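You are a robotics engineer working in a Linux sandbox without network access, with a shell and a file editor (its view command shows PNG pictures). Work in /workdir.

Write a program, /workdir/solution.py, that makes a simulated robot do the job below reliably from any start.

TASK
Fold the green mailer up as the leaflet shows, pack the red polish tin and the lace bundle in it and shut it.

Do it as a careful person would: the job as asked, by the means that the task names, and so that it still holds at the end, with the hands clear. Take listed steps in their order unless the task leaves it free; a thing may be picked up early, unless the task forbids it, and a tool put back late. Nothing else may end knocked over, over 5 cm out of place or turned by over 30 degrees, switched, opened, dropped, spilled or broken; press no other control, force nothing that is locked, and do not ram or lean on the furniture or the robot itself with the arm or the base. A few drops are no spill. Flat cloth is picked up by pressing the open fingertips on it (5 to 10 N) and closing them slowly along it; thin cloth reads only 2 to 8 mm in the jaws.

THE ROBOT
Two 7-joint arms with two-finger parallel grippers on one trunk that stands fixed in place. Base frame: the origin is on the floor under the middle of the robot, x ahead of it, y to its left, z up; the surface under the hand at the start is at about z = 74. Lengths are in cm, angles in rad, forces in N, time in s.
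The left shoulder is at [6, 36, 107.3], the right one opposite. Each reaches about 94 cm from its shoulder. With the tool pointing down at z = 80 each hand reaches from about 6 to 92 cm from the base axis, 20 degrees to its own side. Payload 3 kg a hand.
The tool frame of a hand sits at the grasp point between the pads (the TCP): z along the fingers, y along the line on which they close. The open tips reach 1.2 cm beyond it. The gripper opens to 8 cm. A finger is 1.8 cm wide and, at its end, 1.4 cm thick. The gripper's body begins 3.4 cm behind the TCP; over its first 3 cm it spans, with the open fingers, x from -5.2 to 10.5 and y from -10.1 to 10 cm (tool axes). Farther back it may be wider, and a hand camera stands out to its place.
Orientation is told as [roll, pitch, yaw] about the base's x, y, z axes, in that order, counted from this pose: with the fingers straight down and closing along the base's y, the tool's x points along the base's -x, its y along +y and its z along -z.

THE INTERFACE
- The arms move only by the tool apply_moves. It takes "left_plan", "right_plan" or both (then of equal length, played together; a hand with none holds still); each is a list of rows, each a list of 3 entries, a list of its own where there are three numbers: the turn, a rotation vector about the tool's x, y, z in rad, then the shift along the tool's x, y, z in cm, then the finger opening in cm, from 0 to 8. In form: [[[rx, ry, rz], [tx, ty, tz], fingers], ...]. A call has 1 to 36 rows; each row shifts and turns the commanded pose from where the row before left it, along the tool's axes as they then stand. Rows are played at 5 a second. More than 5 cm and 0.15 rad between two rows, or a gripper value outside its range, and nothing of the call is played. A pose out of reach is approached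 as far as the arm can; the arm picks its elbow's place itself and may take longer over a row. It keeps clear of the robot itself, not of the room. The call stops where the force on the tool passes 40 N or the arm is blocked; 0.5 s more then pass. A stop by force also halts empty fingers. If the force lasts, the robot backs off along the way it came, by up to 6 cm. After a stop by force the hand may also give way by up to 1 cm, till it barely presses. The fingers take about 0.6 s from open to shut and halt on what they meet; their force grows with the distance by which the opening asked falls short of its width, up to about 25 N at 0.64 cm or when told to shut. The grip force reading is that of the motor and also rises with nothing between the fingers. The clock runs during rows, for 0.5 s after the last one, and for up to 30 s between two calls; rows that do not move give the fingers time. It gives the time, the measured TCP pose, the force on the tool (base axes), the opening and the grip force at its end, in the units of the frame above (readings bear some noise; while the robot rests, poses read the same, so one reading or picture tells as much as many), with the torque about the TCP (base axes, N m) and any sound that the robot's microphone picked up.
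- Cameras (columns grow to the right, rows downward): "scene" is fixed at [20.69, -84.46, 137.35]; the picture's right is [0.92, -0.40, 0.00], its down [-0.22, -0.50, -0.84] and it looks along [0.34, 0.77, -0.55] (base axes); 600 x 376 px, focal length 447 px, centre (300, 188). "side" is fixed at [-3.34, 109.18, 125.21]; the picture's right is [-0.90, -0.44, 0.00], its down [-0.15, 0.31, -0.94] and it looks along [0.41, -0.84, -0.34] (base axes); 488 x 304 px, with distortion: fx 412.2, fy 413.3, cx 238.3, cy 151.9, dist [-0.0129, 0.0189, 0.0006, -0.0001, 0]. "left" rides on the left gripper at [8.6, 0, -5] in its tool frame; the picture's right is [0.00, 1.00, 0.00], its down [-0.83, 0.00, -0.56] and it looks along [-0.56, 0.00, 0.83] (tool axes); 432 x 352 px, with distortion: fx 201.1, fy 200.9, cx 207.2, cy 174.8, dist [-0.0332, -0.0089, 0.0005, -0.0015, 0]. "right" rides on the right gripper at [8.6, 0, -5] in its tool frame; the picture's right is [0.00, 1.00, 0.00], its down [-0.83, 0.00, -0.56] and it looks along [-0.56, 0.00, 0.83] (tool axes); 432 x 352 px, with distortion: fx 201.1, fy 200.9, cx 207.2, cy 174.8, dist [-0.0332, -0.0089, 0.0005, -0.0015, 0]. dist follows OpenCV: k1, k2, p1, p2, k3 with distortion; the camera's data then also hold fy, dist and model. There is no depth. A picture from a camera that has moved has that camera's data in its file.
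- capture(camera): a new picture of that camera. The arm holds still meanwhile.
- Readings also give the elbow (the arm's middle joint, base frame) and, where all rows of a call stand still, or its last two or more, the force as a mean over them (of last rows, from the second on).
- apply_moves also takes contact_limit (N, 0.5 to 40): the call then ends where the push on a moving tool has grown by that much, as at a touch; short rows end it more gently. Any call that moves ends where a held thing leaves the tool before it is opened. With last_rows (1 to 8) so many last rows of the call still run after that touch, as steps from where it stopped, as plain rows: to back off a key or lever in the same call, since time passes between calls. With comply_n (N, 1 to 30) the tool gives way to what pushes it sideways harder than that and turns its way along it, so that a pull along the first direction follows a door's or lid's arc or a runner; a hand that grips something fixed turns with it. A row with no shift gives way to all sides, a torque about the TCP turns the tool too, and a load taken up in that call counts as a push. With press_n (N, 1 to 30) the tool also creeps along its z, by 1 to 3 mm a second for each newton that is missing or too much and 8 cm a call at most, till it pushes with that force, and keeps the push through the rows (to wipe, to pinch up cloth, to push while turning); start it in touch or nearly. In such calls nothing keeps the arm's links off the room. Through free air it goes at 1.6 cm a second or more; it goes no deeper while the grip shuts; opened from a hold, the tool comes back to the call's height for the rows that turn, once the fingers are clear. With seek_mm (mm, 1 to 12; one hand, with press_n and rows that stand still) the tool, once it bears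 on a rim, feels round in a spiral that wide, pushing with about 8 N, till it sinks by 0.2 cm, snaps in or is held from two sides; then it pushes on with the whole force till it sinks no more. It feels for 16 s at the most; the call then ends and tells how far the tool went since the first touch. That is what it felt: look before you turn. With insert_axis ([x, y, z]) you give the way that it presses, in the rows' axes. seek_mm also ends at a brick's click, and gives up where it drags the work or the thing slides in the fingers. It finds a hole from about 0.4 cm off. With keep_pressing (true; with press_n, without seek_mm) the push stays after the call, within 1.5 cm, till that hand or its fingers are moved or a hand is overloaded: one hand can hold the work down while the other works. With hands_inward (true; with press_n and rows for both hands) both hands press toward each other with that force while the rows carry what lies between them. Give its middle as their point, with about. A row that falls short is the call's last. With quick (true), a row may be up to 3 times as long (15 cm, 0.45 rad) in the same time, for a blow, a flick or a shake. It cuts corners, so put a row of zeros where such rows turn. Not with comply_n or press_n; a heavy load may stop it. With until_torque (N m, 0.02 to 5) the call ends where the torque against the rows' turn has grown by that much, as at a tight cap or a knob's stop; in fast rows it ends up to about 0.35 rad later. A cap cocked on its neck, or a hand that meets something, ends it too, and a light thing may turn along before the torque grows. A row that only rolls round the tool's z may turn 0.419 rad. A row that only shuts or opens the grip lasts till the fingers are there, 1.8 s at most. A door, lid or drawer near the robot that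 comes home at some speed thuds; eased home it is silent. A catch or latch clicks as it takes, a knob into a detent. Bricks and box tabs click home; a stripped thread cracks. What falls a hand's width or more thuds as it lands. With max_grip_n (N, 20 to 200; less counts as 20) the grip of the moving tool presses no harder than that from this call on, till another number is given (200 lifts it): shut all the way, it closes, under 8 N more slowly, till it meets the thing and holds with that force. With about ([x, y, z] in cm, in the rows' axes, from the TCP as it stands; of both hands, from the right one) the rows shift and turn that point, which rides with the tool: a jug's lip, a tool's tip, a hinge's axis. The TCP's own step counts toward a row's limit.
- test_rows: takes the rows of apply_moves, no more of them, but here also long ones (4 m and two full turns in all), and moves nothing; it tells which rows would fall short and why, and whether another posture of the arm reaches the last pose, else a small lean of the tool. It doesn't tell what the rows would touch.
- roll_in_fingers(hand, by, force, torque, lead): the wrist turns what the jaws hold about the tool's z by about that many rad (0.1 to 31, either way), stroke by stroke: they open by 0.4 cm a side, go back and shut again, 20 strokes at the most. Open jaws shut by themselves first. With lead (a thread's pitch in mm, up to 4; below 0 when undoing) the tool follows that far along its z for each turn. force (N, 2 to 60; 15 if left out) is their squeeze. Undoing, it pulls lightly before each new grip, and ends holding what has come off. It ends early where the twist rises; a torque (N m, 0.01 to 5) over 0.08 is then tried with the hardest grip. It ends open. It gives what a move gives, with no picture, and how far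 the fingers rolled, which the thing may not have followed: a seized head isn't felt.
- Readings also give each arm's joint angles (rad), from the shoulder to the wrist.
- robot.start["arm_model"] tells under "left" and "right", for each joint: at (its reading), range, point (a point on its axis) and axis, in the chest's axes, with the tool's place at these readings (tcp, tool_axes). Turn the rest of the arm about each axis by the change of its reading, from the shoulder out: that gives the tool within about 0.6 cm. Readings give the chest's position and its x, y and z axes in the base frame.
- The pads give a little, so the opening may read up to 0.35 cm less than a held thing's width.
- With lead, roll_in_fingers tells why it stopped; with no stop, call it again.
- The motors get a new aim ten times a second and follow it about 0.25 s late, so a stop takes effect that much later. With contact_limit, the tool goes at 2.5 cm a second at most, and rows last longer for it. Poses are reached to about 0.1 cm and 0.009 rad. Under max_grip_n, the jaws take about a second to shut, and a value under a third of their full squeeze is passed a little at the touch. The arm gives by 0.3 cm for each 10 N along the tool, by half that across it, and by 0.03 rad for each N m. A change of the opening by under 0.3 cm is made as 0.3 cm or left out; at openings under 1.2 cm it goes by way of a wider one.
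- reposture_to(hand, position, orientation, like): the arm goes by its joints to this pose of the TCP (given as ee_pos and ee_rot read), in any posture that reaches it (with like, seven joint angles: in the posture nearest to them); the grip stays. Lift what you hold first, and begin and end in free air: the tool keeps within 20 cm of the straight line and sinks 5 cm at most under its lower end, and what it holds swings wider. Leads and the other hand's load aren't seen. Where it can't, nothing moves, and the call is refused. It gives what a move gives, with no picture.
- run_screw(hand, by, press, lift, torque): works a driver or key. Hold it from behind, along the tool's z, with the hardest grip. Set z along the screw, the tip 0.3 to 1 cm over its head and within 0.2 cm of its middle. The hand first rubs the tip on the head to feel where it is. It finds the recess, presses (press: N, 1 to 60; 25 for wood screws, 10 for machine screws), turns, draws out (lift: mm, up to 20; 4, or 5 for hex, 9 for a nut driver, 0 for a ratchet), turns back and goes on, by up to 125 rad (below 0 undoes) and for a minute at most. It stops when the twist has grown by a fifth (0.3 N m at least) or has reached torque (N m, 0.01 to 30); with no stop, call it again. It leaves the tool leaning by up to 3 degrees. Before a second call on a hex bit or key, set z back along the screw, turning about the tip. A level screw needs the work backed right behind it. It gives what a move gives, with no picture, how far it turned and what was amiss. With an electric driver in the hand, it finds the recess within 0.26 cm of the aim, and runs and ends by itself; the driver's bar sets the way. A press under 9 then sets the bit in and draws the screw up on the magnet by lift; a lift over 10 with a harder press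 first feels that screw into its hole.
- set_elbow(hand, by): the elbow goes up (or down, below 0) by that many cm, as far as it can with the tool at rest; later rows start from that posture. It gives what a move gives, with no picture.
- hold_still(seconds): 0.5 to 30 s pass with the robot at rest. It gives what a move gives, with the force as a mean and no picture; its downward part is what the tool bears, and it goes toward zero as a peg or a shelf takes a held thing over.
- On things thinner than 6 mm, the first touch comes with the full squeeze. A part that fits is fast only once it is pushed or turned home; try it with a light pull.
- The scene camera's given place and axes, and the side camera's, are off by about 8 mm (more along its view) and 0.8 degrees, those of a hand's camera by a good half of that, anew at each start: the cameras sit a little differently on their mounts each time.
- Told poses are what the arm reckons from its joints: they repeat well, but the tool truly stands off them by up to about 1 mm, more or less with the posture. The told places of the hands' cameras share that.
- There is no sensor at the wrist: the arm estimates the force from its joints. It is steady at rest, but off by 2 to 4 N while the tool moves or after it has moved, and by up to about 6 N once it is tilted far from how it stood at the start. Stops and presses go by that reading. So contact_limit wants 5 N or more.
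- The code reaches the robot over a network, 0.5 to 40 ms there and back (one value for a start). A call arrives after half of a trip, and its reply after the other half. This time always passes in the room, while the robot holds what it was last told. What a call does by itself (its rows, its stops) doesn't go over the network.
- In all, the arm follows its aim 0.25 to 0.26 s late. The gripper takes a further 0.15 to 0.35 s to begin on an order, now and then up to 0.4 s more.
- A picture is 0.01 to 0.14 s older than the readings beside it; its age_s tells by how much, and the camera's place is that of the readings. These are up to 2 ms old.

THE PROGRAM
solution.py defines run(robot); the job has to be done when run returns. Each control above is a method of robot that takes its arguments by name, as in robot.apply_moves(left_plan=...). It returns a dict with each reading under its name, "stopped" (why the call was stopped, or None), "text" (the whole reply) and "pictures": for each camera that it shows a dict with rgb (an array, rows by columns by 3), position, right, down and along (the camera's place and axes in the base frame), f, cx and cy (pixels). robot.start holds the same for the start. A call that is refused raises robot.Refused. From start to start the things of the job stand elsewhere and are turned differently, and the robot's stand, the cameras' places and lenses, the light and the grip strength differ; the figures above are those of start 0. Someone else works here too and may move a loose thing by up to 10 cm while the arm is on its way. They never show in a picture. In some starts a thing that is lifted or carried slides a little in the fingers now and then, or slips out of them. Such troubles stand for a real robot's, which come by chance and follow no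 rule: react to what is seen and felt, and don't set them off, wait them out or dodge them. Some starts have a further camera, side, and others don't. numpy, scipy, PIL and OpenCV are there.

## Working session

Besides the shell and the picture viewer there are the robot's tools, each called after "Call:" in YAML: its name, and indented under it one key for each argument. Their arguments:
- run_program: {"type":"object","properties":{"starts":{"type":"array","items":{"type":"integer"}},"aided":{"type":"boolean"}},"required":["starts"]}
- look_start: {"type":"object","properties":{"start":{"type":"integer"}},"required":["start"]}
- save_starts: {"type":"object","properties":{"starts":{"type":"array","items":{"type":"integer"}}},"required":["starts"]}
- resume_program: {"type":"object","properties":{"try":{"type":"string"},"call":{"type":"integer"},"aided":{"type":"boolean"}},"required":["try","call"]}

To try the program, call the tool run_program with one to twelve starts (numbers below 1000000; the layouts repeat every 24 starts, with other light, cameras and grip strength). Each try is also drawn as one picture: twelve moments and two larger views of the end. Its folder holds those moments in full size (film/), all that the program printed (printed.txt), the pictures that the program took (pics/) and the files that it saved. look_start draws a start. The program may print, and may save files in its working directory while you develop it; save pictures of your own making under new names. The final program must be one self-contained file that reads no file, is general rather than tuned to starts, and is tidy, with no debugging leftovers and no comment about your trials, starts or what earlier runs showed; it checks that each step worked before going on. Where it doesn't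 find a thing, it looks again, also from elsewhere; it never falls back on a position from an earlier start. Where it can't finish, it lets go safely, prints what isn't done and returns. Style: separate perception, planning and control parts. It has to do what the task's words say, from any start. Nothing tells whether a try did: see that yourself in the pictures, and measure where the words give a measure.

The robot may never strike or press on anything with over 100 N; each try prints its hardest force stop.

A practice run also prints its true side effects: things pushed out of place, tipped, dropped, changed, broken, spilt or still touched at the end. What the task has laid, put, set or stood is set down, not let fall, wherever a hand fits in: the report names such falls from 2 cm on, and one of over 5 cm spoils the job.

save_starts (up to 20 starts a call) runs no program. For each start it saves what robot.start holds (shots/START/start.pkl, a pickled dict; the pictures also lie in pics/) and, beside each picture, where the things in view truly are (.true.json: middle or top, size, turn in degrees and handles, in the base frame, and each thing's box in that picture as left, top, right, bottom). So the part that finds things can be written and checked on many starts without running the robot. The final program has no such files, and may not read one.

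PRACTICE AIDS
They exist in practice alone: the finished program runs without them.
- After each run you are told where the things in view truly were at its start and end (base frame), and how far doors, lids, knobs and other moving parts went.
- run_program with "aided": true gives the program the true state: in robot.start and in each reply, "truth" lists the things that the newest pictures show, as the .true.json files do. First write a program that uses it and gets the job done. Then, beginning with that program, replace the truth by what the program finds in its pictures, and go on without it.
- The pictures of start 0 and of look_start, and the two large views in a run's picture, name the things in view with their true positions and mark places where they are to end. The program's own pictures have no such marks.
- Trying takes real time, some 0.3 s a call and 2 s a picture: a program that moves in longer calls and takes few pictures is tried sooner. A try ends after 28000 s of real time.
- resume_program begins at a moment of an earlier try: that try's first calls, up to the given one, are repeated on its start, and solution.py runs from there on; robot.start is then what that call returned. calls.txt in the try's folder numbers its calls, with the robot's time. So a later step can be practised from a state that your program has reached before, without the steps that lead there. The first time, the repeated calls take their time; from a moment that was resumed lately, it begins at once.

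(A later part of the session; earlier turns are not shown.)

Call:
run_program:
  starts: [1012,1013,1014,1015,1016,1017,1018,1019,1020,1021,1022,1023]

```text
start 1012: the program ran to its end; ended at 1019 s after 588 calls; force stops 0; side effects: none; picture: runs/112_start1012/film.png
truly, at the start (base frame, cm): green mailer middle [58.8, 7.1, 74.1], turned -69.0 degrees; red polish tin middle [69.5, 38.4, 75.0], turned 158.0 degrees; green mailer inside top [59.1, 7.3, 74.3], turned -69.0 degrees; lace bundle middle [57.2, -29.5, 74.8], turned -106.0 degrees; green mailer right front ear middle [54.9, -7.1, 74.1], turned to -0.0 degrees (shut 90.0, open 0.0); green mailer right inner wall middle [65.7, -11.5, 74.1], turned to 0.0 degrees (shut 90.0, open 0.0); green mailer right wall top middle [64.5, -8.3, 74.1], turned to 0.0 degrees (shut 90.0, open 0.0); green mailer right outer wall middle [63.3, -5.0, 74.1], turned to -0.0 degrees (shut 90.0, open 0.0); green mailer front wall middle [50.5, 4.1, 74.1], turned to 0.0 degrees (shut 90.0, open 0.0); green mailer right back ear middle [71.1, -1.1, 74.1], turned to 0.0 degrees (shut 90.0, open 0.0); green mailer back wall middle [67.0, 10.2, 74.1], turned to -0.0 degrees (shut 90.0, open 0.0); green mailer right lid wing middle [79.0, 2.9, 74.1], turned to 0.0 degrees (shut 90.0, open 0.0); green mailer left front ear middle [46.4, 15.3, 74.1], turned to -0.0 degrees (shut 90.0, open 0.0); leaflet middle [93.4, -29.8, 87.3], turned -100.0 degrees
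truly, at the end (base frame, cm): green mailer middle [55.2, 7.6, 74.1], turned -87.0 degrees; red polish tin middle [53.6, 10.9, 75.3], turned 161.0 degrees; green mailer inside top [55.6, 7.6, 74.3], turned -87.0 degrees; lace bundle middle [55.7, 5.1, 75.1], turned -142.0 degrees; green mailer left wall top middle [54.7, 17.1, 80.5], turned to 87.4 degrees (shut 90.0, open 0.0); green mailer left front ear middle [51.6, 16.9, 77.2], turned to 89.5 degrees (shut 90.0, open 0.0); green mailer left outer wall middle [54.7, 17.4, 77.3], turned to 89.6 degrees (shut 90.0, open 0.0); green mailer left lid wing middle [54.9, 16.1, 77.9], turned to 92.8 degrees (shut 90.0, open 0.0); green mailer left inner wall middle [54.8, 16.7, 77.4], turned to 92.0 degrees (shut 90.0, open 0.0); green mailer left back ear middle [57.8, 17.2, 77.1], turned to 89.5 degrees (shut 90.0, open 0.0)
truly, parts that move: green mailer right front ear turns from 90 (shut) to 0 (open) degrees: -0 at the start, -1.6 to 166.8 on the way, 89.5 at the end; green mailer right inner wall turns from 90 (shut) to 0 (open) degrees: 0 at the start, 0 to 128.7 on the way, 92.1 at the end; green mailer right wall top turns from 90 (shut) to 0 (open) degrees: 0 at the start, -0.2 to 90.7 on the way, 87.2 at the end; green mailer right outer wall turns from 90 (shut) to 0 (open) degrees: -0 at the start, -8.1 to 90.5 on the way, 89.6 at the end; green mailer front wall turns from 90 (shut) to 0 (open) degrees: 0 at the start, 0 to 90.3 on the way, 89.2 at the end; green mailer right back ear turns from 90 (shut) to 0 (open) degrees: 0 at the start, -65.8 to 161.7 on the way, 89.5 at the end; green mailer back wall turns from 90 (shut) to 0 (open) degrees: -0 at the start, -0.4 to 160 on the way, 91.2 at the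 end; green mailer right lid wing turns from 90 (shut) to 0 (open) degrees: 0 at the start, 0 to 172 on the way, 94.1 at the end
The mailer is folded, packed and shut.

start 1013: the program ran to its end; ended at 1055 s after 629 calls; force stops 2, the hardest at 40 N; side effects: none; picture: runs/112_start1013/film.png
truly, at the start (base frame, cm): green mailer middle [41.1, -2.9, 74.1], turned -116.0 degrees; red polish tin middle [60.8, 14.4, 75.0], turned -146.0 degrees; green mailer inside top [41.5, -3.0, 74.3], turned -116.0 degrees; lace bundle middle [43.9, -31.8, 74.8], turned 168.0 degrees; green mailer left inner wall middle [49.9, 15.0, 74.1], turned to 0.0 degrees (shut 90.0, open 0.0); green mailer left back ear middle [54.2, 4.1, 74.1], turned to 0.0 degrees (shut 90.0, open 0.0); green mailer left wall top middle [48.4, 11.9, 74.1], turned to 0.0 degrees (shut 90.0, open 0.0); green mailer left lid wing middle [61.7, -0.7, 74.1], turned to 0.0 degrees (shut 90.0, open 0.0); green mailer left outer wall middle [46.9, 8.8, 74.1], turned to -0.0 degrees (shut 90.0, open 0.0); green mailer right lid wing middle [51.9, -20.5, 74.1], turned to 0.0 degrees (shut 90.0, open 0.0); green mailer right back ear middle [43.6, -17.4, 74.1], turned to 0.0 degrees (shut 90.0, open 0.0); green mailer right inner wall middle [32.3, -20.7, 74.1], turned to 0.0 degrees (shut 90.0, open 0.0); green mailer right wall top middle [33.8, -17.7, 74.1], turned to 0.0 degrees (shut 90.0, open 0.0); green mailer left front ear middle [38.7, 11.7, 74.1], turned to -0.0 degrees (shut 90.0, open 0.0); green mailer right outer wall middle [35.4, -14.5, 74.1], turned to -0.0 degrees (shut 90.0, open 0.0); green mailer back wall middle [49.0, -6.8, 74.1], turned to -0.0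 degrees (shut 90.0, open 0.0)
truly, at the end (base frame, cm): green mailer middle [46.7, 5.0, 74.1], turned -92.0 degrees; red polish tin middle [45.4, 8.4, 75.3], turned 168.0 degrees; green mailer inside top [47.1, 4.9, 74.3], turned -92.0 degrees; lace bundle middle [47.0, 2.4, 75.1], turned -147.0 degrees; green mailer left wall top middle [47.1, 14.5, 80.5], turned to 87.9 degrees (shut 90.0, open 0.0); green mailer left outer wall middle [47.1, 14.8, 77.3], turned to 89.6 degrees (shut 90.0, open 0.0); green mailer left front ear middle [43.9, 14.6, 77.2], turned to 89.5 degrees (shut 90.0, open 0.0); green mailer left lid wing middle [47.1, 13.6, 77.9], turned to 91.9 degrees (shut 90.0, open 0.0); green mailer left inner wall middle [47.1, 14.1, 77.4], turned to 91.5 degrees (shut 90.0, open 0.0); green mailer left back ear middle [50.2, 14.3, 77.1], turned to 89.5 degrees (shut 90.0, open 0.0)
truly, parts that move: green mailer left inner wall turns from 90 (shut) to 0 (open) degrees: 0 at the start, 0 to 124.8 on the way, 91.5 at the end; green mailer left back ear turns from 90 (shut) to 0 (open) degrees: 0 at the start, -63.3 to 153.5 on the way, 89.5 at the end; green mailer left wall top turns from 90 (shut) to 0 (open) degrees: 0 at the start, 0 to 90.5 on the way, 87.9 at the end; green mailer left lid wing turns from 90 (shut) to 0 (open) degrees: 0 at the start, 0 to 172 on the way, 91.9 at the end; green mailer left outer wall turns from 90 (shut) to 0 (open) degrees: -0 at the start, -0.2 to 90.5 on the way, 89.6 at the end; green mailer right lid wing turns from 90 (shut) to 0 (open) degrees: 0 at the start, -0.3 to 172 on the way, 93.6 at the end; green mailer right back ear turns from 90 (shut) to 0 (open) degrees: 0 at the start, -63.3 to 164.7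 on the way, 89.5 at the end; green mailer right inner wall turns from 90 (shut) to 0 (open) degrees: 0 at the start, 0 to 132 on the way, 92.9 at the end
The mailer is folded, packed and shut.

start 1014: the program ran to its end; ended at 1031 s after 608 calls; force stops 0; side effects: none; picture: runs/112_start1014/film.png
truly, at the start (base frame, cm): green mailer middle [60.2, 6.4, 74.1], turned -107.0 degrees; red polish tin middle [39.2, 31.8, 75.0], turned 134.0 degrees; green mailer inside top [60.6, 6.3, 74.3], turned -107.0 degrees; lace bundle middle [63.4, -25.1, 74.8], turned -164.0 degrees; green mailer left front ear middle [55.4, 20.4, 74.1], turned to -0.0 degrees (shut 90.0, open 0.0); green mailer front wall middle [51.8, 9.0, 74.1], turned to 0.0 degrees (shut 90.0, open 0.0); green mailer left outer wall middle [64.0, 18.9, 74.1], turned to -0.0 degrees (shut 90.0, open 0.0); green mailer left wall top middle [65.0, 22.2, 74.1], turned to 0.0 degrees (shut 90.0, open 0.0); green mailer left inner wall middle [65.9, 25.5, 74.1], turned to 0.0 degrees (shut 90.0, open 0.0); green mailer right inner wall middle [54.5, -12.6, 74.1], turned to 0.0 degrees (shut 90.0, open 0.0); green mailer right wall top middle [55.5, -9.4, 74.1], turned to 0.0 degrees (shut 90.0, open 0.0); green mailer right back ear middle [65.1, -7.5, 74.1], turned to 0.0 degrees (shut 90.0, open 0.0); green mailer right outer wall middle [56.5, -6.0, 74.1], turned to -0.0 degrees (shut 90.0, open 0.0); green mailer left back ear middle [72.0, 15.4, 74.1], turned to 0.0 degrees (shut 90.0, open 0.0); green mailer right lid wing middle [73.8, -9.2, 74.1], turned to 0.0 degrees (shut 90.0, open 0.0); green mailer right front ear middle [48.5, -2.6, 74.1], turned to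 -0.0 degrees (shut 90.0, open 0.0)
truly, at the end (base frame, cm): green mailer middle [50.0, 11.2, 74.1], turned -93.0 degrees; red polish tin middle [48.6, 14.4, 75.3], turned 132.0 degrees; green mailer inside top [50.4, 11.2, 74.3], turned -93.0 degrees; lace bundle middle [50.3, 8.8, 75.1], turned -148.0 degrees; green mailer left wall top middle [50.5, 20.7, 80.5], turned to 88.3 degrees (shut 90.0, open 0.0); green mailer left front ear middle [47.3, 20.9, 77.2], turned to 89.5 degrees (shut 90.0, open 0.0); green mailer left outer wall middle [50.5, 21.0, 77.3], turned to 89.6 degrees (shut 90.0, open 0.0); green mailer left lid wing middle [50.6, 19.8, 77.9], turned to 91.8 degrees (shut 90.0, open 0.0); green mailer left inner wall middle [50.5, 20.3, 77.4], turned to 91.0 degrees (shut 90.0, open 0.0); green mailer left back ear middle [53.6, 20.5, 77.1], turned to 89.5 degrees (shut 90.0, open 0.0); green mailer lid middle [50.0, 11.2, 80.2], turned to 91.5 degrees (shut 90.0, open 0.0); green mailer front wall middle [44.3, 11.5, 77.3], turned to 89.4 degrees (shut 90.0, open 0.0); green mailer tuck flap middle [44.6, 11.5, 77.2], turned to 88.1 degrees (shut 90.0, open 0.0)
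truly, parts that move: green mailer left front ear turns from 90 (shut) to 0 (open) degrees: -0 at the start, -0 to 160.1 on the way, 89.5 at the end; green mailer front wall turns from 90 (shut) to 0 (open) degrees: 0 at the start, 0 to 90.2 on the way, 89.4 at the end; green mailer left outer wall turns from 90 (shut) to 0 (open) degrees: -0 at the start, -1.5 to 90.5 on the way, 89.6 at the end; green mailer left wall top turns from 90 (shut) to 0 (open) degrees: 0 at the start, 0 to 91 on the way, 88.3 at the end; green mailer left inner wall turns from 90 (shut) to 0 (open) degrees: 0 at the start, 0 to 123.3 on the way, 91 at the end; green mailer right inner wall turns from 90 (shut) to 0 (open) degrees: 0 at the start, 0 to 131.7 on the way, 93.2 at the end; green mailer right wall top turns from 90 (shut) to 0 (open) degrees: 0 at the start, -0.2 to 89.8 on the way, 86.1 at the end; green mailer right back ear turns from 90 (shut) to 0 (open) degrees: 0 at the start, -56.6 to 159.7 on the way, 89.5 at the end
The mailer is folded, packed and shut.

start 1015: the program ran to its end; ended at 1056 s after 641 calls; force stops 0; side effects: none; picture: runs/112_start1015/film.png
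truly, at the start (base frame, cm): green mailer middle [51.4, -6.1, 74.1], turned -106.0 degrees; red polish tin middle [32.7, 30.9, 75.0], turned -167.0 degrees; green mailer inside top [51.8, -6.3, 74.3], turned -106.0 degrees; lace bundle middle [31.3, -23.5, 74.8], turned -19.0 degrees; green mailer right back ear middle [56.4, -20.1, 74.1], turned to 0.0 degrees (shut 90.0, open 0.0); green mailer right wall top middle [46.8, -22.0, 74.1], turned to 0.0 degrees (shut 90.0, open 0.0); green mailer right inner wall middle [45.9, -25.3, 74.1], turned to 0.0 degrees (shut 90.0, open 0.0); green mailer right outer wall middle [47.8, -18.6, 74.1], turned to -0.0 degrees (shut 90.0, open 0.0); green mailer right lid wing middle [65.1, -21.6, 74.1], turned to 0.0 degrees (shut 90.0, open 0.0); green mailer right front ear middle [39.7, -15.2, 74.1], turned to -0.0 degrees (shut 90.0, open 0.0); green mailer back wall middle [59.9, -8.6, 74.1], turned to -0.0 degrees (shut 90.0, open 0.0); green mailer lid middle [68.2, -11.0, 74.1], turned to -0.0 degrees (shut 90.0, open 0.0); leaflet middle [72.3, -48.1, 87.3], turned -106.0 degrees; green mailer front wall middle [43.0, -3.7, 74.1], turned to 0.0 degrees (shut 90.0, open 0.0); green mailer left inner wall middle [57.0, 13.0, 74.1], turned to 0.0 degrees (shut 90.0, open 0.0); green mailer tuck flap middle [76.1, -13.3, 74.1], turned to -0.0 degrees (shut 90.0, open 0.0)
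truly, at the end (base frame, cm): green mailer middle [49.6, 11.0, 74.1], turned -91.0 degrees; red polish tin middle [48.0, 14.5, 75.3], turned -118.0 degrees; green mailer inside top [50.0, 11.0, 74.3], turned -91.0 degrees; lace bundle middle [49.9, 8.1, 75.1], turned -146.0 degrees; green mailer left wall top middle [49.9, 20.5, 80.5], turned to 88.0 degrees (shut 90.0, open 0.0); green mailer left outer wall middle [49.9, 20.8, 77.3], turned to 89.6 degrees (shut 90.0, open 0.0); green mailer left front ear middle [46.7, 20.6, 77.2], turned to 89.5 degrees (shut 90.0, open 0.0); green mailer left lid wing middle [49.9, 19.5, 77.9], turned to 93.0 degrees (shut 90.0, open 0.0); green mailer left inner wall middle [49.9, 20.1, 77.4], turned to 91.4 degrees (shut 90.0, open 0.0); green mailer left back ear middle [53.0, 20.4, 77.1], turned to 89.5 degrees (shut 90.0, open 0.0); leaflet middle [72.3, -48.1, 87.3], turned -106.0 degrees; green mailer lid middle [49.7, 11.0, 80.2], turned to 91.2 degrees (shut 90.0, open 0.0); green mailer front wall middle [43.9, 11.1, 77.3], turned to 89.2 degrees (shut 90.0, open 0.0)
truly, parts that move: green mailer right back ear turns from 90 (shut) to 0 (open) degrees: 0 at the start, -60.4 to 162.6 on the way, 89.5 at the end; green mailer right wall top turns from 90 (shut) to 0 (open) degrees: 0 at the start, -0.2 to 90.6 on the way, 87.2 at the end; green mailer right inner wall turns from 90 (shut) to 0 (open) degrees: 0 at the start, 0 to 133.7 on the way, 92.1 at the end; green mailer right outer wall turns from 90 (shut) to 0 (open) degrees: -0 at the start, -4.4 to 90.5 on the way, 89.6 at the end; green mailer right lid wing turns from 90 (shut) to 0 (open) degrees: 0 at the start, 0 to 172 on the way, 91.7 at the end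; green mailer right front ear turns from 90 (shut) to 0 (open) degrees: -0 at the start, -1.3 to 162.6 on the way, 89.5 at the end; green mailer back wall turns from 90 (shut) to 0 (open) degrees: -0 at the start, -0.4 to 158.5 on the way, 91.2 at the end; green mailer lid turns from 90 (shut) to 0 (open) degrees: -0 at the start, -0.7 to 91.2 on the way, 91.2 at the end
Trying to pack the tin: neither hand can move the tin.
The mailer is folded, packed and shut.

start 1016: the program ran to its end; ended at 1037 s after 607 calls; force stops 1, the hardest at 40 N; side effects: none; picture: runs/112_start1016/film.png
truly, at the start (base frame, cm): green mailer middle [36.2, 13.1, 74.1], turned -89.0 degrees; red polish tin middle [54.9, 34.0, 75.0], turned -155.0 degrees; green mailer inside top [36.6, 13.1, 74.3], turned -89.0 degrees; lace bundle middle [46.4, -27.3, 74.8], turned -149.0 degrees; green mailer right inner wall middle [36.5, -6.8, 74.1], turned to 0.0 degrees (shut 90.0, open 0.0); green mailer left lid wing middle [53.5, 24.4, 74.1], turned to 0.0 degrees (shut 90.0, open 0.0); green mailer left inner wall middle [35.9, 33.0, 74.1], turned to 0.0 degrees (shut 90.0, open 0.0); green mailer right lid wing middle [53.9, 2.4, 74.1], turned to 0.0 degrees (shut 90.0, open 0.0); green mailer right back ear middle [45.1, 1.2, 74.1], turned to 0.0 degrees (shut 90.0, open 0.0); green mailer left back ear middle [44.7, 25.2, 74.1], turned to 0.0 degrees (shut 90.0, open 0.0); leaflet middle [72.3, -35.2, 87.3], turned -88.0 degrees; green mailer right wall top middle [36.5, -3.4, 74.1], turned to 0.0 degrees (shut 90.0, open 0.0); green mailer left wall top middle [35.9, 29.6, 74.1], turned to 0.0 degrees (shut 90.0, open 0.0); green mailer right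 outer wall middle [36.4, 0.1, 74.1], turned to -0.0 degrees (shut 90.0, open 0.0); green mailer left outer wall middle [36.0, 26.1, 74.1], turned to -0.0 degrees (shut 90.0, open 0.0); green mailer lid middle [53.6, 13.4, 74.1], turned to -0.0 degrees (shut 90.0, open 0.0)
truly, at the end (base frame, cm): green mailer middle [49.6, 26.4, 74.1], turned -104.0 degrees; red polish tin middle [49.0, 30.3, 75.3], turned -168.0 degrees; green mailer inside top [50.0, 26.3, 74.3], turned -104.0 degrees; lace bundle middle [49.3, 23.6, 75.1], turned -158.0 degrees; green mailer left wall top middle [51.9, 35.6, 80.5], turned to 87.4 degrees (shut 90.0, open 0.0); green mailer left front ear middle [48.8, 36.4, 77.2], turned to 89.5 degrees (shut 90.0, open 0.0); green mailer left lid wing middle [51.7, 34.7, 77.9], turned to 92.3 degrees (shut 90.0, open 0.0); green mailer left outer wall middle [52.0, 35.9, 77.3], turned to 89.6 degrees (shut 90.0, open 0.0); green mailer left inner wall middle [51.8, 35.2, 77.4], turned to 92.0 degrees (shut 90.0, open 0.0); green mailer lid middle [49.6, 26.4, 80.2], turned to 91.2 degrees (shut 90.0, open 0.0); green mailer left back ear middle [54.9, 34.9, 77.1], turned to 89.5 degrees (shut 90.0, open 0.0); green mailer front wall middle [44.1, 27.7, 77.3], turned to 89.2 degrees (shut 90.0, open 0.0); green mailer tuck flap middle [44.4, 27.7, 77.2], turned to 88.3 degrees (shut 90.0, open 0.0); green mailer back wall middle [55.0, 25.0, 77.3], turned to 91.2 degrees (shut 90.0, open 0.0); green mailer right wall top middle [47.3, 17.1, 80.5], turned to 87.5 degrees (shut 90.0, open 0.0); leaflet middle [72.3, -35.2, 87.3], turned -88.0 degrees
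truly, parts that move: green mailer right inner wall turns from 90 (shut) to 0 (open) degrees: 0 at the start, 0 to 132.5 on the way, 91.9 at the end; green mailer left lid wing turns from 90 (shut) to 0 (open) degrees: 0 at the start, 0 to 172 on the way, 92.3 at the end; green mailer left inner wall turns from 90 (shut) to 0 (open) degrees: 0 at the start, -0.1 to 129.9 on the way, 92 at the end; green mailer right lid wing turns from 90 (shut) to 0 (open) degrees: 0 at the start, 0 to 172 on the way, 92 at the end; green mailer right back ear turns from 90 (shut) to 0 (open) degrees: 0 at the start, -62.9 to 159.9 on the way, 89.5 at the end; green mailer left back ear turns from 90 (shut) to 0 (open) degrees: 0 at the start, -62.9 to 151.3 on the way, 89.5 at the end; green mailer right wall top turns from 90 (shut) to 0 (open) degrees: 0 at the start, -0.4 to 90.7 on the way, 87.5 at the end; green mailer left wall top turns from 90 (shut) to 0 (open) degrees: 0 at the start, 0 to 90.3 on the way, 87.4 at the end
Trying to raise the back wall: the left arm cannot change its posture: it found no way there; nothing moved.
The mailer is folded, packed and shut.

start 1017: the program ran to its end; ended at 1057 s after 611 calls; force stops 0; side effects: none; picture: runs/112_start1017/film.png
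truly, at the start (base frame, cm): green mailer middle [56.8, -2.3, 74.1], turned -161.0 degrees; red polish tin middle [35.7, 28.0, 75.0], turned 171.0 degrees; green mailer inside top [56.9, -2.6, 74.3], turned -161.0 degrees; lace bundle middle [46.5, -35.4, 74.8], turned -51.0 degrees; green mailer right lid wing middle [52.1, -22.4, 74.1], turned to 0.0 degrees (shut 90.0, open 0.0); green mailer tuck flap middle [65.2, -26.6, 74.1], turned to -0.0 degrees (shut 90.0, open 0.0); green mailer front wall middle [53.9, 6.0, 74.1], turned to 0.0 degrees (shut 90.0, open 0.0); green mailer lid middle [62.5, -18.7, 74.1], turned to -0.0 degrees (shut 90.0, open 0.0); green mailer right back ear middle [48.3, -14.4, 74.1], turned to 0.0 degrees (shut 90.0, open 0.0); green mailer left front ear middle [65.3, 9.9, 74.1], turned to -0.0 degrees (shut 90.0, open 0.0); green mailer right front ear middle [42.6, 2.0, 74.1], turned to -0.0 degrees (shut 90.0, open 0.0); green mailer back wall middle [59.7, -10.6, 74.1], turned to -0.0 degrees (shut 90.0, open 0.0); green mailer right outer wall middle [44.5, -6.5, 74.1], turned to -0.0 degrees (shut 90.0, open 0.0); green mailer right wall top middle [41.2, -7.7, 74.1], turned to 0.0 degrees (shut 90.0, open 0.0); green mailer right inner wall middle [38.0, -8.8, 74.1], turned to 0.0 degrees (shut 90.0, open 0.0); leaflet middle [83.0, -41.0, 87.3], turned -90.0 degrees
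truly, at the end (base frame, cm): green mailer middle [46.6, 4.8, 74.1], turned -92.0 degrees; red polish tin middle [45.0, 8.4, 75.3], turned 170.0 degrees; green mailer inside top [47.0, 4.8, 74.3], turned -92.0 degrees; lace bundle middle [46.8, 2.1, 75.1], turned 35.0 degrees; green mailer left wall top middle [47.0, 14.3, 80.5], turned to 86.9 degrees (shut 90.0, open 0.0); green mailer left outer wall middle [47.0, 14.6, 77.3], turned to 89.6 degrees (shut 90.0, open 0.0); green mailer left front ear middle [43.8, 14.4, 77.2], turned to 89.5 degrees (shut 90.0, open 0.0); green mailer left lid wing middle [47.1, 13.3, 77.9], turned to 92.8 degrees (shut 90.0, open 0.0); green mailer left inner wall middle [47.0, 13.9, 77.4], turned to 92.4 degrees (shut 90.0, open 0.0); green mailer left back ear middle [50.1, 14.2, 77.1], turned to 89.5 degrees (shut 90.0, open 0.0)
truly, parts that move: green mailer right lid wing turns from 90 (shut) to 0 (open) degrees: 0 at the start, 0 to 172 on the way, 93.5 at the end; green mailer tuck flap turns from 90 (shut) to 0 (open) degrees: -0 at the start, -0 to 105.7 on the way, 88.1 at the end; green mailer front wall turns from 90 (shut) to 0 (open) degrees: 0 at the start, 0 to 90.1 on the way, 89.3 at the end; green mailer lid turns from 90 (shut) to 0 (open) degrees: -0 at the start, -1 to 91.5 on the way, 91.5 at the end; green mailer right back ear turns from 90 (shut) to 0 (open) degrees: 0 at the start, -57.6 to 159.6 on the way, 89.5 at the end; green mailer left front ear turns from 90 (shut) to 0 (open) degrees: -0 at the start, -0 to 162 on the way, 89.5 at the end; green mailer right front ear turns from 90 (shut) to 0 (open) degrees: -0 at the start, -1.4 to 164.1 on the way, 89.5 at the end; green mailer back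 wall turns from 90 (shut) to 0 (open) degrees: -0 at the start, -0.4 to 157.7 on the way, 90.9 at the end
The mailer is folded, packed and shut.

start 1018: the program ran to its end; ended at 1108 s after 668 calls; force stops 0; side effects: none; picture: runs/112_start1018/film.png
truly, at the start (base frame, cm): green mailer middle [41.2, -2.3, 74.1], turned -83.0 degrees; red polish tin middle [48.1, 31.0, 75.0], turned -94.0 degrees; green mailer inside top [41.6, -2.3, 74.3], turned -83.0 degrees; lace bundle middle [47.3, -33.5, 74.8], turned 84.0 degrees; green mailer right inner wall middle [43.7, -22.1, 74.1], turned to 0.0 degrees (shut 90.0, open 0.0); green mailer right wall top middle [43.2, -18.7, 74.1], turned to 0.0 degrees (shut 90.0, open 0.0); green mailer left back ear middle [48.2, 10.7, 74.1], turned to 0.0 degrees (shut 90.0, open 0.0); green mailer left inner wall middle [38.7, 17.4, 74.1], turned to 0.0 degrees (shut 90.0, open 0.0); green mailer right outer wall middle [42.8, -15.2, 74.1], turned to -0.0 degrees (shut 90.0, open 0.0); green mailer left lid wing middle [57.1, 10.8, 74.1], turned to 0.0 degrees (shut 90.0, open 0.0); green mailer left wall top middle [39.1, 14.0, 74.1], turned to 0.0 degrees (shut 90.0, open 0.0); green mailer right back ear middle [51.3, -13.1, 74.1], turned to 0.0 degrees (shut 90.0, open 0.0); green mailer left outer wall middle [39.5, 10.6, 74.1], turned to -0.0 degrees (shut 90.0, open 0.0); green mailer right front ear middle [34.1, -15.3, 74.1], turned to -0.0 degrees (shut 90.0, open 0.0); leaflet middle [69.8, -42.1, 87.3], turned -92.0 degrees; green mailer right lid wing middle [59.9, -11.1, 74.1], turned to 0.0 degrees (shut 90.0, open 0.0)
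truly, at the end (base frame, cm): green mailer middle [52.8, 19.9, 74.1], turned -88.0 degrees; red polish tin middle [51.2, 23.2, 75.3], turned -93.0 degrees; green mailer inside top [53.2, 19.9, 74.3], turned -88.0 degrees; lace bundle middle [53.3, 17.1, 75.1], turned 37.0 degrees; green mailer left wall top middle [52.5, 29.4, 80.5], turned to 87.3 degrees (shut 90.0, open 0.0); green mailer left front ear middle [49.3, 29.3, 77.2], turned to 89.5 degrees (shut 90.0, open 0.0); green mailer left lid wing middle [52.7, 28.5, 77.9], turned to 91.2 degrees (shut 90.0, open 0.0); green mailer left outer wall middle [52.5, 29.7, 77.3], turned to 89.6 degrees (shut 90.0, open 0.0); green mailer left inner wall middle [52.5, 29.0, 77.4], turned to 92.0 degrees (shut 90.0, open 0.0); green mailer left back ear middle [55.6, 29.5, 77.1], turned to 89.5 degrees (shut 90.0, open 0.0); green mailer lid middle [52.9, 19.9, 80.2], turned to 91.5 degrees (shut 90.0, open 0.0); leaflet middle [69.8, -42.1, 87.3], turned -92.0 degrees; green mailer front wall middle [47.1, 19.7, 77.3], turned to 89.3 degrees (shut 90.0, open 0.0); green mailer tuck flap middle [47.4, 19.7, 77.2], turned to 88.1 degrees (shut 90.0, open 0.0); green mailer back wall middle [58.4, 20.0, 77.3], turned to 90.9 degrees (shut 90.0, open 0.0); green mailer right wall top middle [53.1, 10.3, 80.5], turned to 87.5 degrees (shut 90.0, open 0.0)
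truly, parts that move: green mailer right inner wall turns from 90 (shut) to 0 (open) degrees: 0 at the start, 0 to 133.5 on the way, 91.8 at the end; green mailer right wall top turns from 90 (shut) to 0 (open) degrees: 0 at the start, -0.4 to 90.9 on the way, 87.5 at the end; green mailer left back ear turns from 90 (shut) to 0 (open) degrees: 0 at the start, -57.6 to 148.6 on the way, 89.5 at the end; green mailer left inner wall turns from 90 (shut) to 0 (open) degrees: 0 at the start, 0 to 124.4 on the way, 92 at the end; green mailer right outer wall turns from 90 (shut) to 0 (open) degrees: -0 at the start, -0 to 90.5 on the way, 89.6 at the end; green mailer left lid wing turns from 90 (shut) to 0 (open) degrees: 0 at the start, 0 to 172 on the way, 91.2 at the end; green mailer left wall top turns from 90 (shut) to 0 (open) degrees: 0 at the start, 0 to 90.2 on the way, 87.3 at the end; green mailer right back ear turns from 90 (shut) to 0 (open) degrees: 0 at the start, -57.6 to 165.4 on the way, 89.5 at the end
Trying to break the back crease: the tin slipped out of the fingers.
The mailer is folded, packed and shut.

start 1019: the program ran to its end; ended at 1105 s after 634 calls; force stops 0; side effects: none; picture: runs/112_start1019/film.png
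truly, at the start (base frame, cm): green mailer middle [62.7, 10.0, 74.1], turned 175.0 degrees; red polish tin middle [46.9, 38.6, 75.0], turned -107.0 degrees; green mailer inside top [62.7, 9.6, 74.3], turned 175.0 degrees; lace bundle middle [63.5, -34.2, 74.8], turned 172.0 degrees; green mailer tuck flap middle [60.5, -15.7, 74.1], turned to -0.0 degrees (shut 90.0, open 0.0); green mailer lid middle [61.2, -7.4, 74.1], turned to -0.0 degrees (shut 90.0, open 0.0); green mailer right lid wing middle [50.2, -6.5, 74.1], turned to 0.0 degrees (shut 90.0, open 0.0); green mailer left lid wing middle [72.2, -8.4, 74.1], turned to 0.0 degrees (shut 90.0, open 0.0); green mailer back wall middle [61.9, 1.2, 74.1], turned to -0.0 degrees (shut 90.0, open 0.0); green mailer right back ear middle [50.0, 2.4, 74.1], turned to 0.0 degrees (shut 90.0, open 0.0); green mailer right front ear middle [51.5, 19.6, 74.1], turned to -0.0 degrees (shut 90.0, open 0.0); leaflet middle [86.5, -22.2, 87.3], turned -96.0 degrees; green mailer left back ear middle [73.9, 0.3, 74.1], turned to 0.0 degrees (shut 90.0, open 0.0); green mailer right inner wall middle [42.9, 11.7, 74.1], turned to 0.0 degrees (shut 90.0, open 0.0); green mailer right wall top middle [46.3, 11.4, 74.1], turned to 0.0 degrees (shut 90.0, open 0.0); green mailer right outer wall middle [49.8, 11.1, 74.1], turned to -0.0 degrees (shut 90.0, open 0.0)
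truly, at the end (base frame, cm): green mailer middle [49.4, 8.0, 74.1], turned -92.0 degrees; red polish tin middle [48.0, 11.5, 75.3], turned -108.0 degrees; green mailer inside top [49.8, 8.0, 74.3], turned -92.0 degrees; lace bundle middle [49.7, 5.3, 75.1], turned -145.0 degrees; green mailer left wall top middle [49.8, 17.5, 80.5], turned to 87.4 degrees (shut 90.0, open 0.0); green mailer left outer wall middle [49.8, 17.9, 77.3], turned to 89.6 degrees (shut 90.0, open 0.0); green mailer left front ear middle [46.6, 17.6, 77.2], turned to 89.5 degrees (shut 90.0, open 0.0); green mailer left lid wing middle [49.9, 16.6, 77.9], turned to 92.5 degrees (shut 90.0, open 0.0); green mailer left inner wall middle [49.8, 17.1, 77.4], turned to 92.0 degrees (shut 90.0, open 0.0); green mailer left back ear middle [52.9, 17.4, 77.1], turned to 89.5 degrees (shut 90.0, open 0.0)
truly, parts that move: green mailer tuck flap turns from 90 (shut) to 0 (open) degrees: -0 at the start, -0 to 105.5 on the way, 88.1 at the end; green mailer lid turns from 90 (shut) to 0 (open) degrees: -0 at the start, -0.8 to 91.5 on the way, 91.5 at the end; green mailer right lid wing turns from 90 (shut) to 0 (open) degrees: 0 at the start, 0 to 172 on the way, 94.5 at the end; green mailer left lid wing turns from 90 (shut) to 0 (open) degrees: 0 at the start, 0 to 172 on the way, 92.5 at the end; green mailer back wall turns from 90 (shut) to 0 (open) degrees: -0 at the start, -0.4 to 157.9 on the way, 90.9 at the end; green mailer right back ear turns from 90 (shut) to 0 (open) degrees: 0 at the start, -58.6 to 156.6 on the way, 89.5 at the end; green mailer right front ear turns from 90 (shut) to 0 (open) degrees: -0 at the start, -1.7 to 162.3 on the way, 89.5 at the end; green mailer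 left back ear turns from 90 (shut) to 0 (open) degrees: 0 at the start, -58.6 to 150.3 on the way, 89.5 at the end
The mailer is folded, packed and shut.

start 1020: the program ran to its end; ended at 1098 s after 645 calls; force stops 1, the hardest at 44 N; side effects: none; picture: runs/112_start1020/film.png
truly, at the start (base frame, cm): green mailer middle [40.9, -5.8, 74.1], turned -123.0 degrees; red polish tin middle [49.5, 28.5, 75.0], turned -140.0 degrees; green mailer inside top [41.3, -6.0, 74.3], turned -123.0 degrees; lace bundle middle [40.7, -33.5, 74.8], turned 159.0 degrees; green mailer left inner wall middle [51.8, 10.9, 74.1], turned to 0.0 degrees (shut 90.0, open 0.0); green mailer left wall top middle [49.9, 8.0, 74.1], turned to 0.0 degrees (shut 90.0, open 0.0); green mailer left outer wall middle [48.0, 5.1, 74.1], turned to -0.0 degrees (shut 90.0, open 0.0); green mailer left front ear middle [40.2, 8.9, 74.1], turned to -0.0 degrees (shut 90.0, open 0.0); green mailer left back ear middle [54.7, -0.5, 74.1], turned to 0.0 degrees (shut 90.0, open 0.0); green mailer tuck flap middle [62.5, -19.8, 74.1], turned to -0.0 degrees (shut 90.0, open 0.0); green mailer right lid wing middle [49.6, -24.6, 74.1], turned to 0.0 degrees (shut 90.0, open 0.0); green mailer lid middle [55.6, -15.3, 74.1], turned to -0.0 degrees (shut 90.0, open 0.0); leaflet middle [79.5, -42.3, 87.3], turned -97.0 degrees; green mailer left lid wing middle [61.6, -6.1, 74.1], turned to 0.0 degrees (shut 90.0, open 0.0); green mailer right back ear middle [41.7, -20.6, 74.1], turned to 0.0 degrees (shut 90.0, open 0.0); green mailer back wall middle [48.3, -10.6, 74.1], turned to -0.0 degrees (shut 90.0, open 0.0)
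truly, at the end (base frame, cm): green mailer middle [52.7, 16.7, 74.1], turned -92.0 degrees; red polish tin middle [51.2, 20.3, 75.3], turned 174.0 degrees; green mailer inside top [53.1, 16.7, 74.3], turned -92.0 degrees; lace bundle middle [52.7, 14.2, 75.1], turned 34.0 degrees; green mailer left wall top middle [53.1, 26.2, 80.5], turned to 88.1 degrees (shut 90.0, open 0.0); green mailer left front ear middle [49.9, 26.3, 77.2], turned to 89.5 degrees (shut 90.0, open 0.0); green mailer left outer wall middle [53.1, 26.5, 77.3], turned to 89.6 degrees (shut 90.0, open 0.0); green mailer left lid wing middle [53.1, 25.3, 77.9], turned to 91.7 degrees (shut 90.0, open 0.0); green mailer left inner wall middle [53.0, 25.8, 77.4], turned to 91.3 degrees (shut 90.0, open 0.0); green mailer left back ear middle [56.1, 26.1, 77.1], turned to 89.5 degrees (shut 90.0, open 0.0); green mailer lid middle [52.7, 16.7, 80.2], turned to 91.3 degrees (shut 90.0, open 0.0); green mailer front wall middle [47.0, 16.9, 77.3], turned to 89.3 degrees (shut 90.0, open 0.0); green mailer tuck flap middle [47.3, 16.9, 77.2], turned to 88.2 degrees (shut 90.0, open 0.0); green mailer back wall middle [58.3, 16.5, 77.3], turned to 91.1 degrees (shut 90.0, open 0.0)
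truly, parts that move: green mailer left inner wall turns from 90 (shut) to 0 (open) degrees: 0 at the start, 0 to 122.3 on the way, 91.3 at the end; green mailer left wall top turns from 90 (shut) to 0 (open) degrees: 0 at the start, 0 to 90.9 on the way, 88.1 at the end; green mailer left outer wall turns from 90 (shut) to 0 (open) degrees: -0 at the start, -3.3 to 90.5 on the way, 89.6 at the end; green mailer left front ear turns from 90 (shut) to 0 (open) degrees: -0 at the start, -0 to 159.2 on the way, 89.5 at the end; green mailer left back ear turns from 90 (shut) to 0 (open) degrees: 0 at the start, -64.6 to 153.3 on the way, 89.5 at the end; green mailer tuck flap turns from 90 (shut) to 0 (open) degrees: -0 at the start, -0 to 106.7 on the way, 88.2 at the end; green mailer right lid wing turns from 90 (shut) to 0 (open) degrees: 0 at the start, 0 to 172 on the way, 93.5 at the end; green mailer lid turns from 90 (shut) to 0 (open) degrees: -0 at the start, -0.8 to 91.5 on the way, 91.3 at the end
The mailer is folded, packed and shut.

start 1021: the program ran to its end; ended at 970 s after 574 calls; force stops 0; side effects: none; picture: runs/112_start1021/film.png
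truly, at the start (base frame, cm): green mailer middle [51.3, 9.3, 74.1], turned -83.0 degrees; red polish tin middle [58.0, 37.8, 75.0], turned -47.0 degrees; green mailer inside top [51.7, 9.4, 74.3], turned -83.0 degrees; lace bundle middle [46.5, -24.9, 74.8], turned -71.0 degrees; green mailer right inner wall middle [53.7, -10.4, 74.1], turned to 0.0 degrees (shut 90.0, open 0.0); green mailer right wall top middle [53.3, -7.0, 74.1], turned to 0.0 degrees (shut 90.0, open 0.0); green mailer right outer wall middle [52.8, -3.6, 74.1], turned to -0.0 degrees (shut 90.0, open 0.0); green mailer right front ear middle [44.1, -3.6, 74.1], turned to -0.0 degrees (shut 90.0, open 0.0); green mailer right back ear middle [61.3, -1.5, 74.1], turned to 0.0 degrees (shut 90.0, open 0.0); green mailer front wall middle [42.6, 8.3, 74.1], turned to 0.0 degrees (shut 90.0, open 0.0); green mailer left wall top middle [49.3, 25.7, 74.1], turned to 0.0 degrees (shut 90.0, open 0.0); green mailer right lid wing middle [70.0, 0.5, 74.1], turned to 0.0 degrees (shut 90.0, open 0.0); green mailer left inner wall middle [48.8, 29.1, 74.1], turned to 0.0 degrees (shut 90.0, open 0.0); green mailer left outer wall middle [49.7, 22.2, 74.1], turned to -0.0 degrees (shut 90.0, open 0.0); green mailer left back ear middle [58.4, 22.3, 74.1], turned to 0.0 degrees (shut 90.0, open 0.0); green mailer back wall middle [60.0, 10.4, 74.1], turned to -0.0 degrees (shut 90.0, open 0.0)
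truly, at the end (base frame, cm): green mailer middle [46.6, 5.1, 74.1], turned -92.0 degrees; red polish tin middle [45.3, 8.5, 75.3], turned -94.0 degrees; green mailer inside top [47.0, 5.1, 74.3], turned -92.0 degrees; lace bundle middle [46.8, 2.5, 75.1], turned -146.0 degrees; green mailer left wall top middle [47.0, 14.6, 80.5], turned to 87.0 degrees (shut 90.0, open 0.0); green mailer left outer wall middle [47.1, 15.0, 77.3], turned to 89.6 degrees (shut 90.0, open 0.0); green mailer left front ear middle [43.9, 14.8, 77.2], turned to 89.5 degrees (shut 90.0, open 0.0); green mailer left lid wing middle [47.1, 13.8, 77.9], turned to 90.6 degrees (shut 90.0, open 0.0); green mailer left inner wall middle [47.0, 14.2, 77.4], turned to 92.3 degrees (shut 90.0, open 0.0); green mailer left back ear middle [50.1, 14.5, 77.1], turned to 89.5 degrees (shut 90.0, open 0.0)
truly, parts that move: green mailer right inner wall turns from 90 (shut) to 0 (open) degrees: 0 at the start, 0 to 135.5 on the way, 92.3 at the end; green mailer right wall top turns from 90 (shut) to 0 (open) degrees: 0 at the start, -1 to 90.9 on the way, 87.1 at the end; green mailer right outer wall turns from 90 (shut) to 0 (open) degrees: -0 at the start, -0.1 to 90.5 on the way, 89.6 at the end; green mailer right front ear turns from 90 (shut) to 0 (open) degrees: -0 at the start, -1.8 to 163.1 on the way, 89.5 at the end; green mailer right back ear turns from 90 (shut) to 0 (open) degrees: 0 at the start, -56.6 to 162.7 on the way, 89.5 at the end; green mailer front wall turns from 90 (shut) to 0 (open) degrees: 0 at the start, 0 to 90.1 on the way, 89.4 at the end; green mailer left wall top turns from 90 (shut) to 0 (open) degrees: 0 at the start, 0 to 90.1 on the way, 87 at the end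; green mailer right lid wing turns from 90 (shut) to 0 (open) degrees: 0 at the start, 0 to 172 on the way, 91.5 at the end
The mailer is folded, packed and shut.

start 1022: the program ran to its end; ended at 1075 s after 628 calls; force stops 0; side effects: none; picture: runs/112_start1022/film.png
truly, at the start (base frame, cm): green mailer middle [51.5, 13.9, 74.1], turned -108.0 degrees; red polish tin middle [43.6, 38.0, 75.0], turned 64.0 degrees; green mailer inside top [51.9, 13.8, 74.3], turned -108.0 degrees; lace bundle middle [58.6, -27.9, 74.8], turned -2.0 degrees; green mailer left inner wall middle [57.7, 32.8, 74.1], turned to 0.0 degrees (shut 90.0, open 0.0); green mailer left wall top middle [56.7, 29.6, 74.1], turned to 0.0 degrees (shut 90.0, open 0.0); green mailer left outer wall middle [55.6, 26.3, 74.1], turned to -0.0 degrees (shut 90.0, open 0.0); green mailer left front ear middle [47.0, 28.0, 74.1], turned to -0.0 degrees (shut 90.0, open 0.0); green mailer left back ear middle [63.5, 22.6, 74.1], turned to 0.0 degrees (shut 90.0, open 0.0); green mailer right inner wall middle [45.2, -5.0, 74.1], turned to 0.0 degrees (shut 90.0, open 0.0); green mailer front wall middle [43.1, 16.7, 74.1], turned to 0.0 degrees (shut 90.0, open 0.0); green mailer right wall top middle [46.3, -1.7, 74.1], turned to 0.0 degrees (shut 90.0, open 0.0); green mailer left lid wing middle [71.5, 18.9, 74.1], turned to 0.0 degrees (shut 90.0, open 0.0); green mailer right back ear middle [55.9, -0.2, 74.1], turned to 0.0 degrees (shut 90.0, open 0.0); green mailer right outer wall middle [47.4, 1.6, 74.1], turned to -0.0 degrees (shut 90.0, open 0.0); green mailer back wall middle [59.8, 11.2, 74.1], turned to -0.0 degrees (shut 90.0, open 0.0)
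truly, at the end (base frame, cm): green mailer middle [49.5, 14.0, 74.1], turned -98.0 degrees; red polish tin middle [48.8, 17.5, 75.3], turned 56.0 degrees; green mailer inside top [49.9, 14.0, 74.3], turned -98.0 degrees; lace bundle middle [49.5, 11.5, 75.1], turned 29.0 degrees; green mailer left wall top middle [50.8, 23.5, 80.5], turned to 88.1 degrees (shut 90.0, open 0.0); green mailer left front ear middle [47.6, 23.9, 77.2], turned to 89.5 degrees (shut 90.0, open 0.0); green mailer left outer wall middle [50.8, 23.8, 77.3], turned to 89.6 degrees (shut 90.0, open 0.0); green mailer left lid wing middle [50.8, 22.5, 77.9], turned to 92.4 degrees (shut 90.0, open 0.0); green mailer left inner wall middle [50.7, 23.1, 77.4], turned to 91.2 degrees (shut 90.0, open 0.0); green mailer left back ear middle [53.9, 23.0, 77.1], turned to 89.5 degrees (shut 90.0, open 0.0); green mailer lid middle [49.6, 14.0, 80.2], turned to 91.5 degrees (shut 90.0, open 0.0); green mailer front wall middle [43.9, 14.8, 77.3], turned to 89.4 degrees (shut 90.0, open 0.0); green mailer tuck flap middle [44.2, 14.8, 77.2], turned to 88.1 degrees (shut 90.0, open 0.0); green mailer back wall middle [55.1, 13.3, 77.3], turned to 90.9 degrees (shut 90.0, open 0.0)
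truly, parts that move: green mailer left inner wall turns from 90 (shut) to 0 (open) degrees: 0 at the start, 0 to 124.4 on the way, 91.2 at the end; green mailer left wall top turns from 90 (shut) to 0 (open) degrees: 0 at the start, 0 to 90.7 on the way, 88.1 at the end; green mailer left outer wall turns from 90 (shut) to 0 (open) degrees: -0 at the start, -1.3 to 90.5 on the way, 89.6 at the end; green mailer left front ear turns from 90 (shut) to 0 (open) degrees: -0 at the start, -0 to 158.5 on the way, 89.5 at the end; green mailer left back ear turns from 90 (shut) to 0 (open) degrees: 0 at the start, -62.3 to 154.8 on the way, 89.5 at the end; green mailer right inner wall turns from 90 (shut) to 0 (open) degrees: 0 at the start, 0 to 129.8 on the way, 92.2 at the end; green mailer front wall turns from 90 (shut) to 0 (open) degrees: 0 at the start, 0 to 90.1 on the way, 89.4 at the end; green mailer right wall top turns from 90 (shut) to 0 (open) degrees: 0 at the start, -0.2 to 90.5 on the way, 87.1 at the end
The mailer is folded, packed and shut.

start 1023: the program ran to its end; ended at 1080 s after 632 calls; force stops 2, the hardest at 40 N; side effects: none; picture: runs/112_start1023/film.png
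truly, at the start (base frame, cm): green mailer middle [60.6, -3.2, 74.1], turned -48.0 degrees; red polish tin middle [54.9, 27.0, 75.0], turned -177.0 degrees; green mailer inside top [60.9, -2.9, 74.3], turned -48.0 degrees; lace bundle middle [55.6, -26.7, 74.8], turned -2.0 degrees; green mailer right front ear middle [62.3, -17.9, 74.1], turned to -0.0 degrees (shut 90.0, open 0.0); green mailer right wall top middle [71.7, -15.4, 74.1], turned to 0.0 degrees (shut 90.0, open 0.0); green mailer right outer wall middle [69.4, -12.8, 74.1], turned to -0.0 degrees (shut 90.0, open 0.0); green mailer right inner wall middle [74.1, -17.9, 74.1], turned to 0.0 degrees (shut 90.0, open 0.0); green mailer front wall middle [54.2, -9.1, 74.1], turned to 0.0 degrees (shut 90.0, open 0.0); leaflet middle [87.8, -40.8, 87.3], turned -94.0 degrees; green mailer right back ear middle [75.1, -6.2, 74.1], turned to 0.0 degrees (shut 90.0, open 0.0); green mailer left back ear middle [58.9, 11.5, 74.1], turned to 0.0 degrees (shut 90.0, open 0.0); green mailer left inner wall middle [47.2, 11.5, 74.1], turned to 0.0 degrees (shut 90.0, open 0.0); green mailer left lid wing middle [66.1, 16.7, 74.1], turned to 0.0 degrees (shut 90.0, open 0.0); green mailer left wall top middle [49.5, 9.0, 74.1], turned to 0.0 degrees (shut 90.0, open 0.0); green mailer left outer wall middle [51.9, 6.4, 74.1], turned to -0.0 degrees (shut 90.0, open 0.0)
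truly, at the end (base frame, cm): green mailer middle [52.7, 8.2, 74.1], turned -93.0 degrees; red polish tin middle [51.5, 11.6, 75.3], turned 134.0 degrees; green mailer inside top [53.1, 8.2, 74.3], turned -93.0 degrees; lace bundle middle [53.1, 5.7, 75.1], turned 34.0 degrees; green mailer left wall top middle [53.2, 17.7, 80.5], turned to 88.0 degrees (shut 90.0, open 0.0); green mailer left front ear middle [50.0, 17.9, 77.2], turned to 89.5 degrees (shut 90.0, open 0.0); green mailer left outer wall middle [53.2, 18.0, 77.3], turned to 89.6 degrees (shut 90.0, open 0.0); green mailer left lid wing middle [53.2, 16.7, 77.9], turned to 94.2 degrees (shut 90.0, open 0.0); green mailer left inner wall middle [53.2, 17.3, 77.4], turned to 91.4 degrees (shut 90.0, open 0.0); green mailer left back ear middle [56.3, 17.6, 77.1], turned to 89.5 degrees (shut 90.0, open 0.0)
truly, parts that move: green mailer right front ear turns from 90 (shut) to 0 (open) degrees: -0 at the start, -1.8 to 164 on the way, 89.5 at the end; green mailer right wall top turns from 90 (shut) to 0 (open) degrees: 0 at the start, -1 to 90.3 on the way, 86.7 at the end; green mailer right outer wall turns from 90 (shut) to 0 (open) degrees: -0 at the start, -11.1 to 90.5 on the way, 89.6 at the end; green mailer right inner wall turns from 90 (shut) to 0 (open) degrees: 0 at the start, 0 to 133.7 on the way, 92.6 at the end; green mailer front wall turns from 90 (shut) to 0 (open) degrees: 0 at the start, 0 to 90.4 on the way, 89.2 at the end; green mailer right back ear turns from 90 (shut) to 0 (open) degrees: 0 at the start, -58.7 to 163.2 on the way, 89.5 at the end; green mailer left back ear turns from 90 (shut) to 0 (open) degrees: 0 at the start, -58.7 to 152.2 on the way, 89.5 at the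 end; green mailer left inner wall turns from 90 (shut) to 0 (open) degrees: 0 at the start, 0 to 123.7 on the way, 91.4 at the end
The mailer is folded, packed and shut.
```

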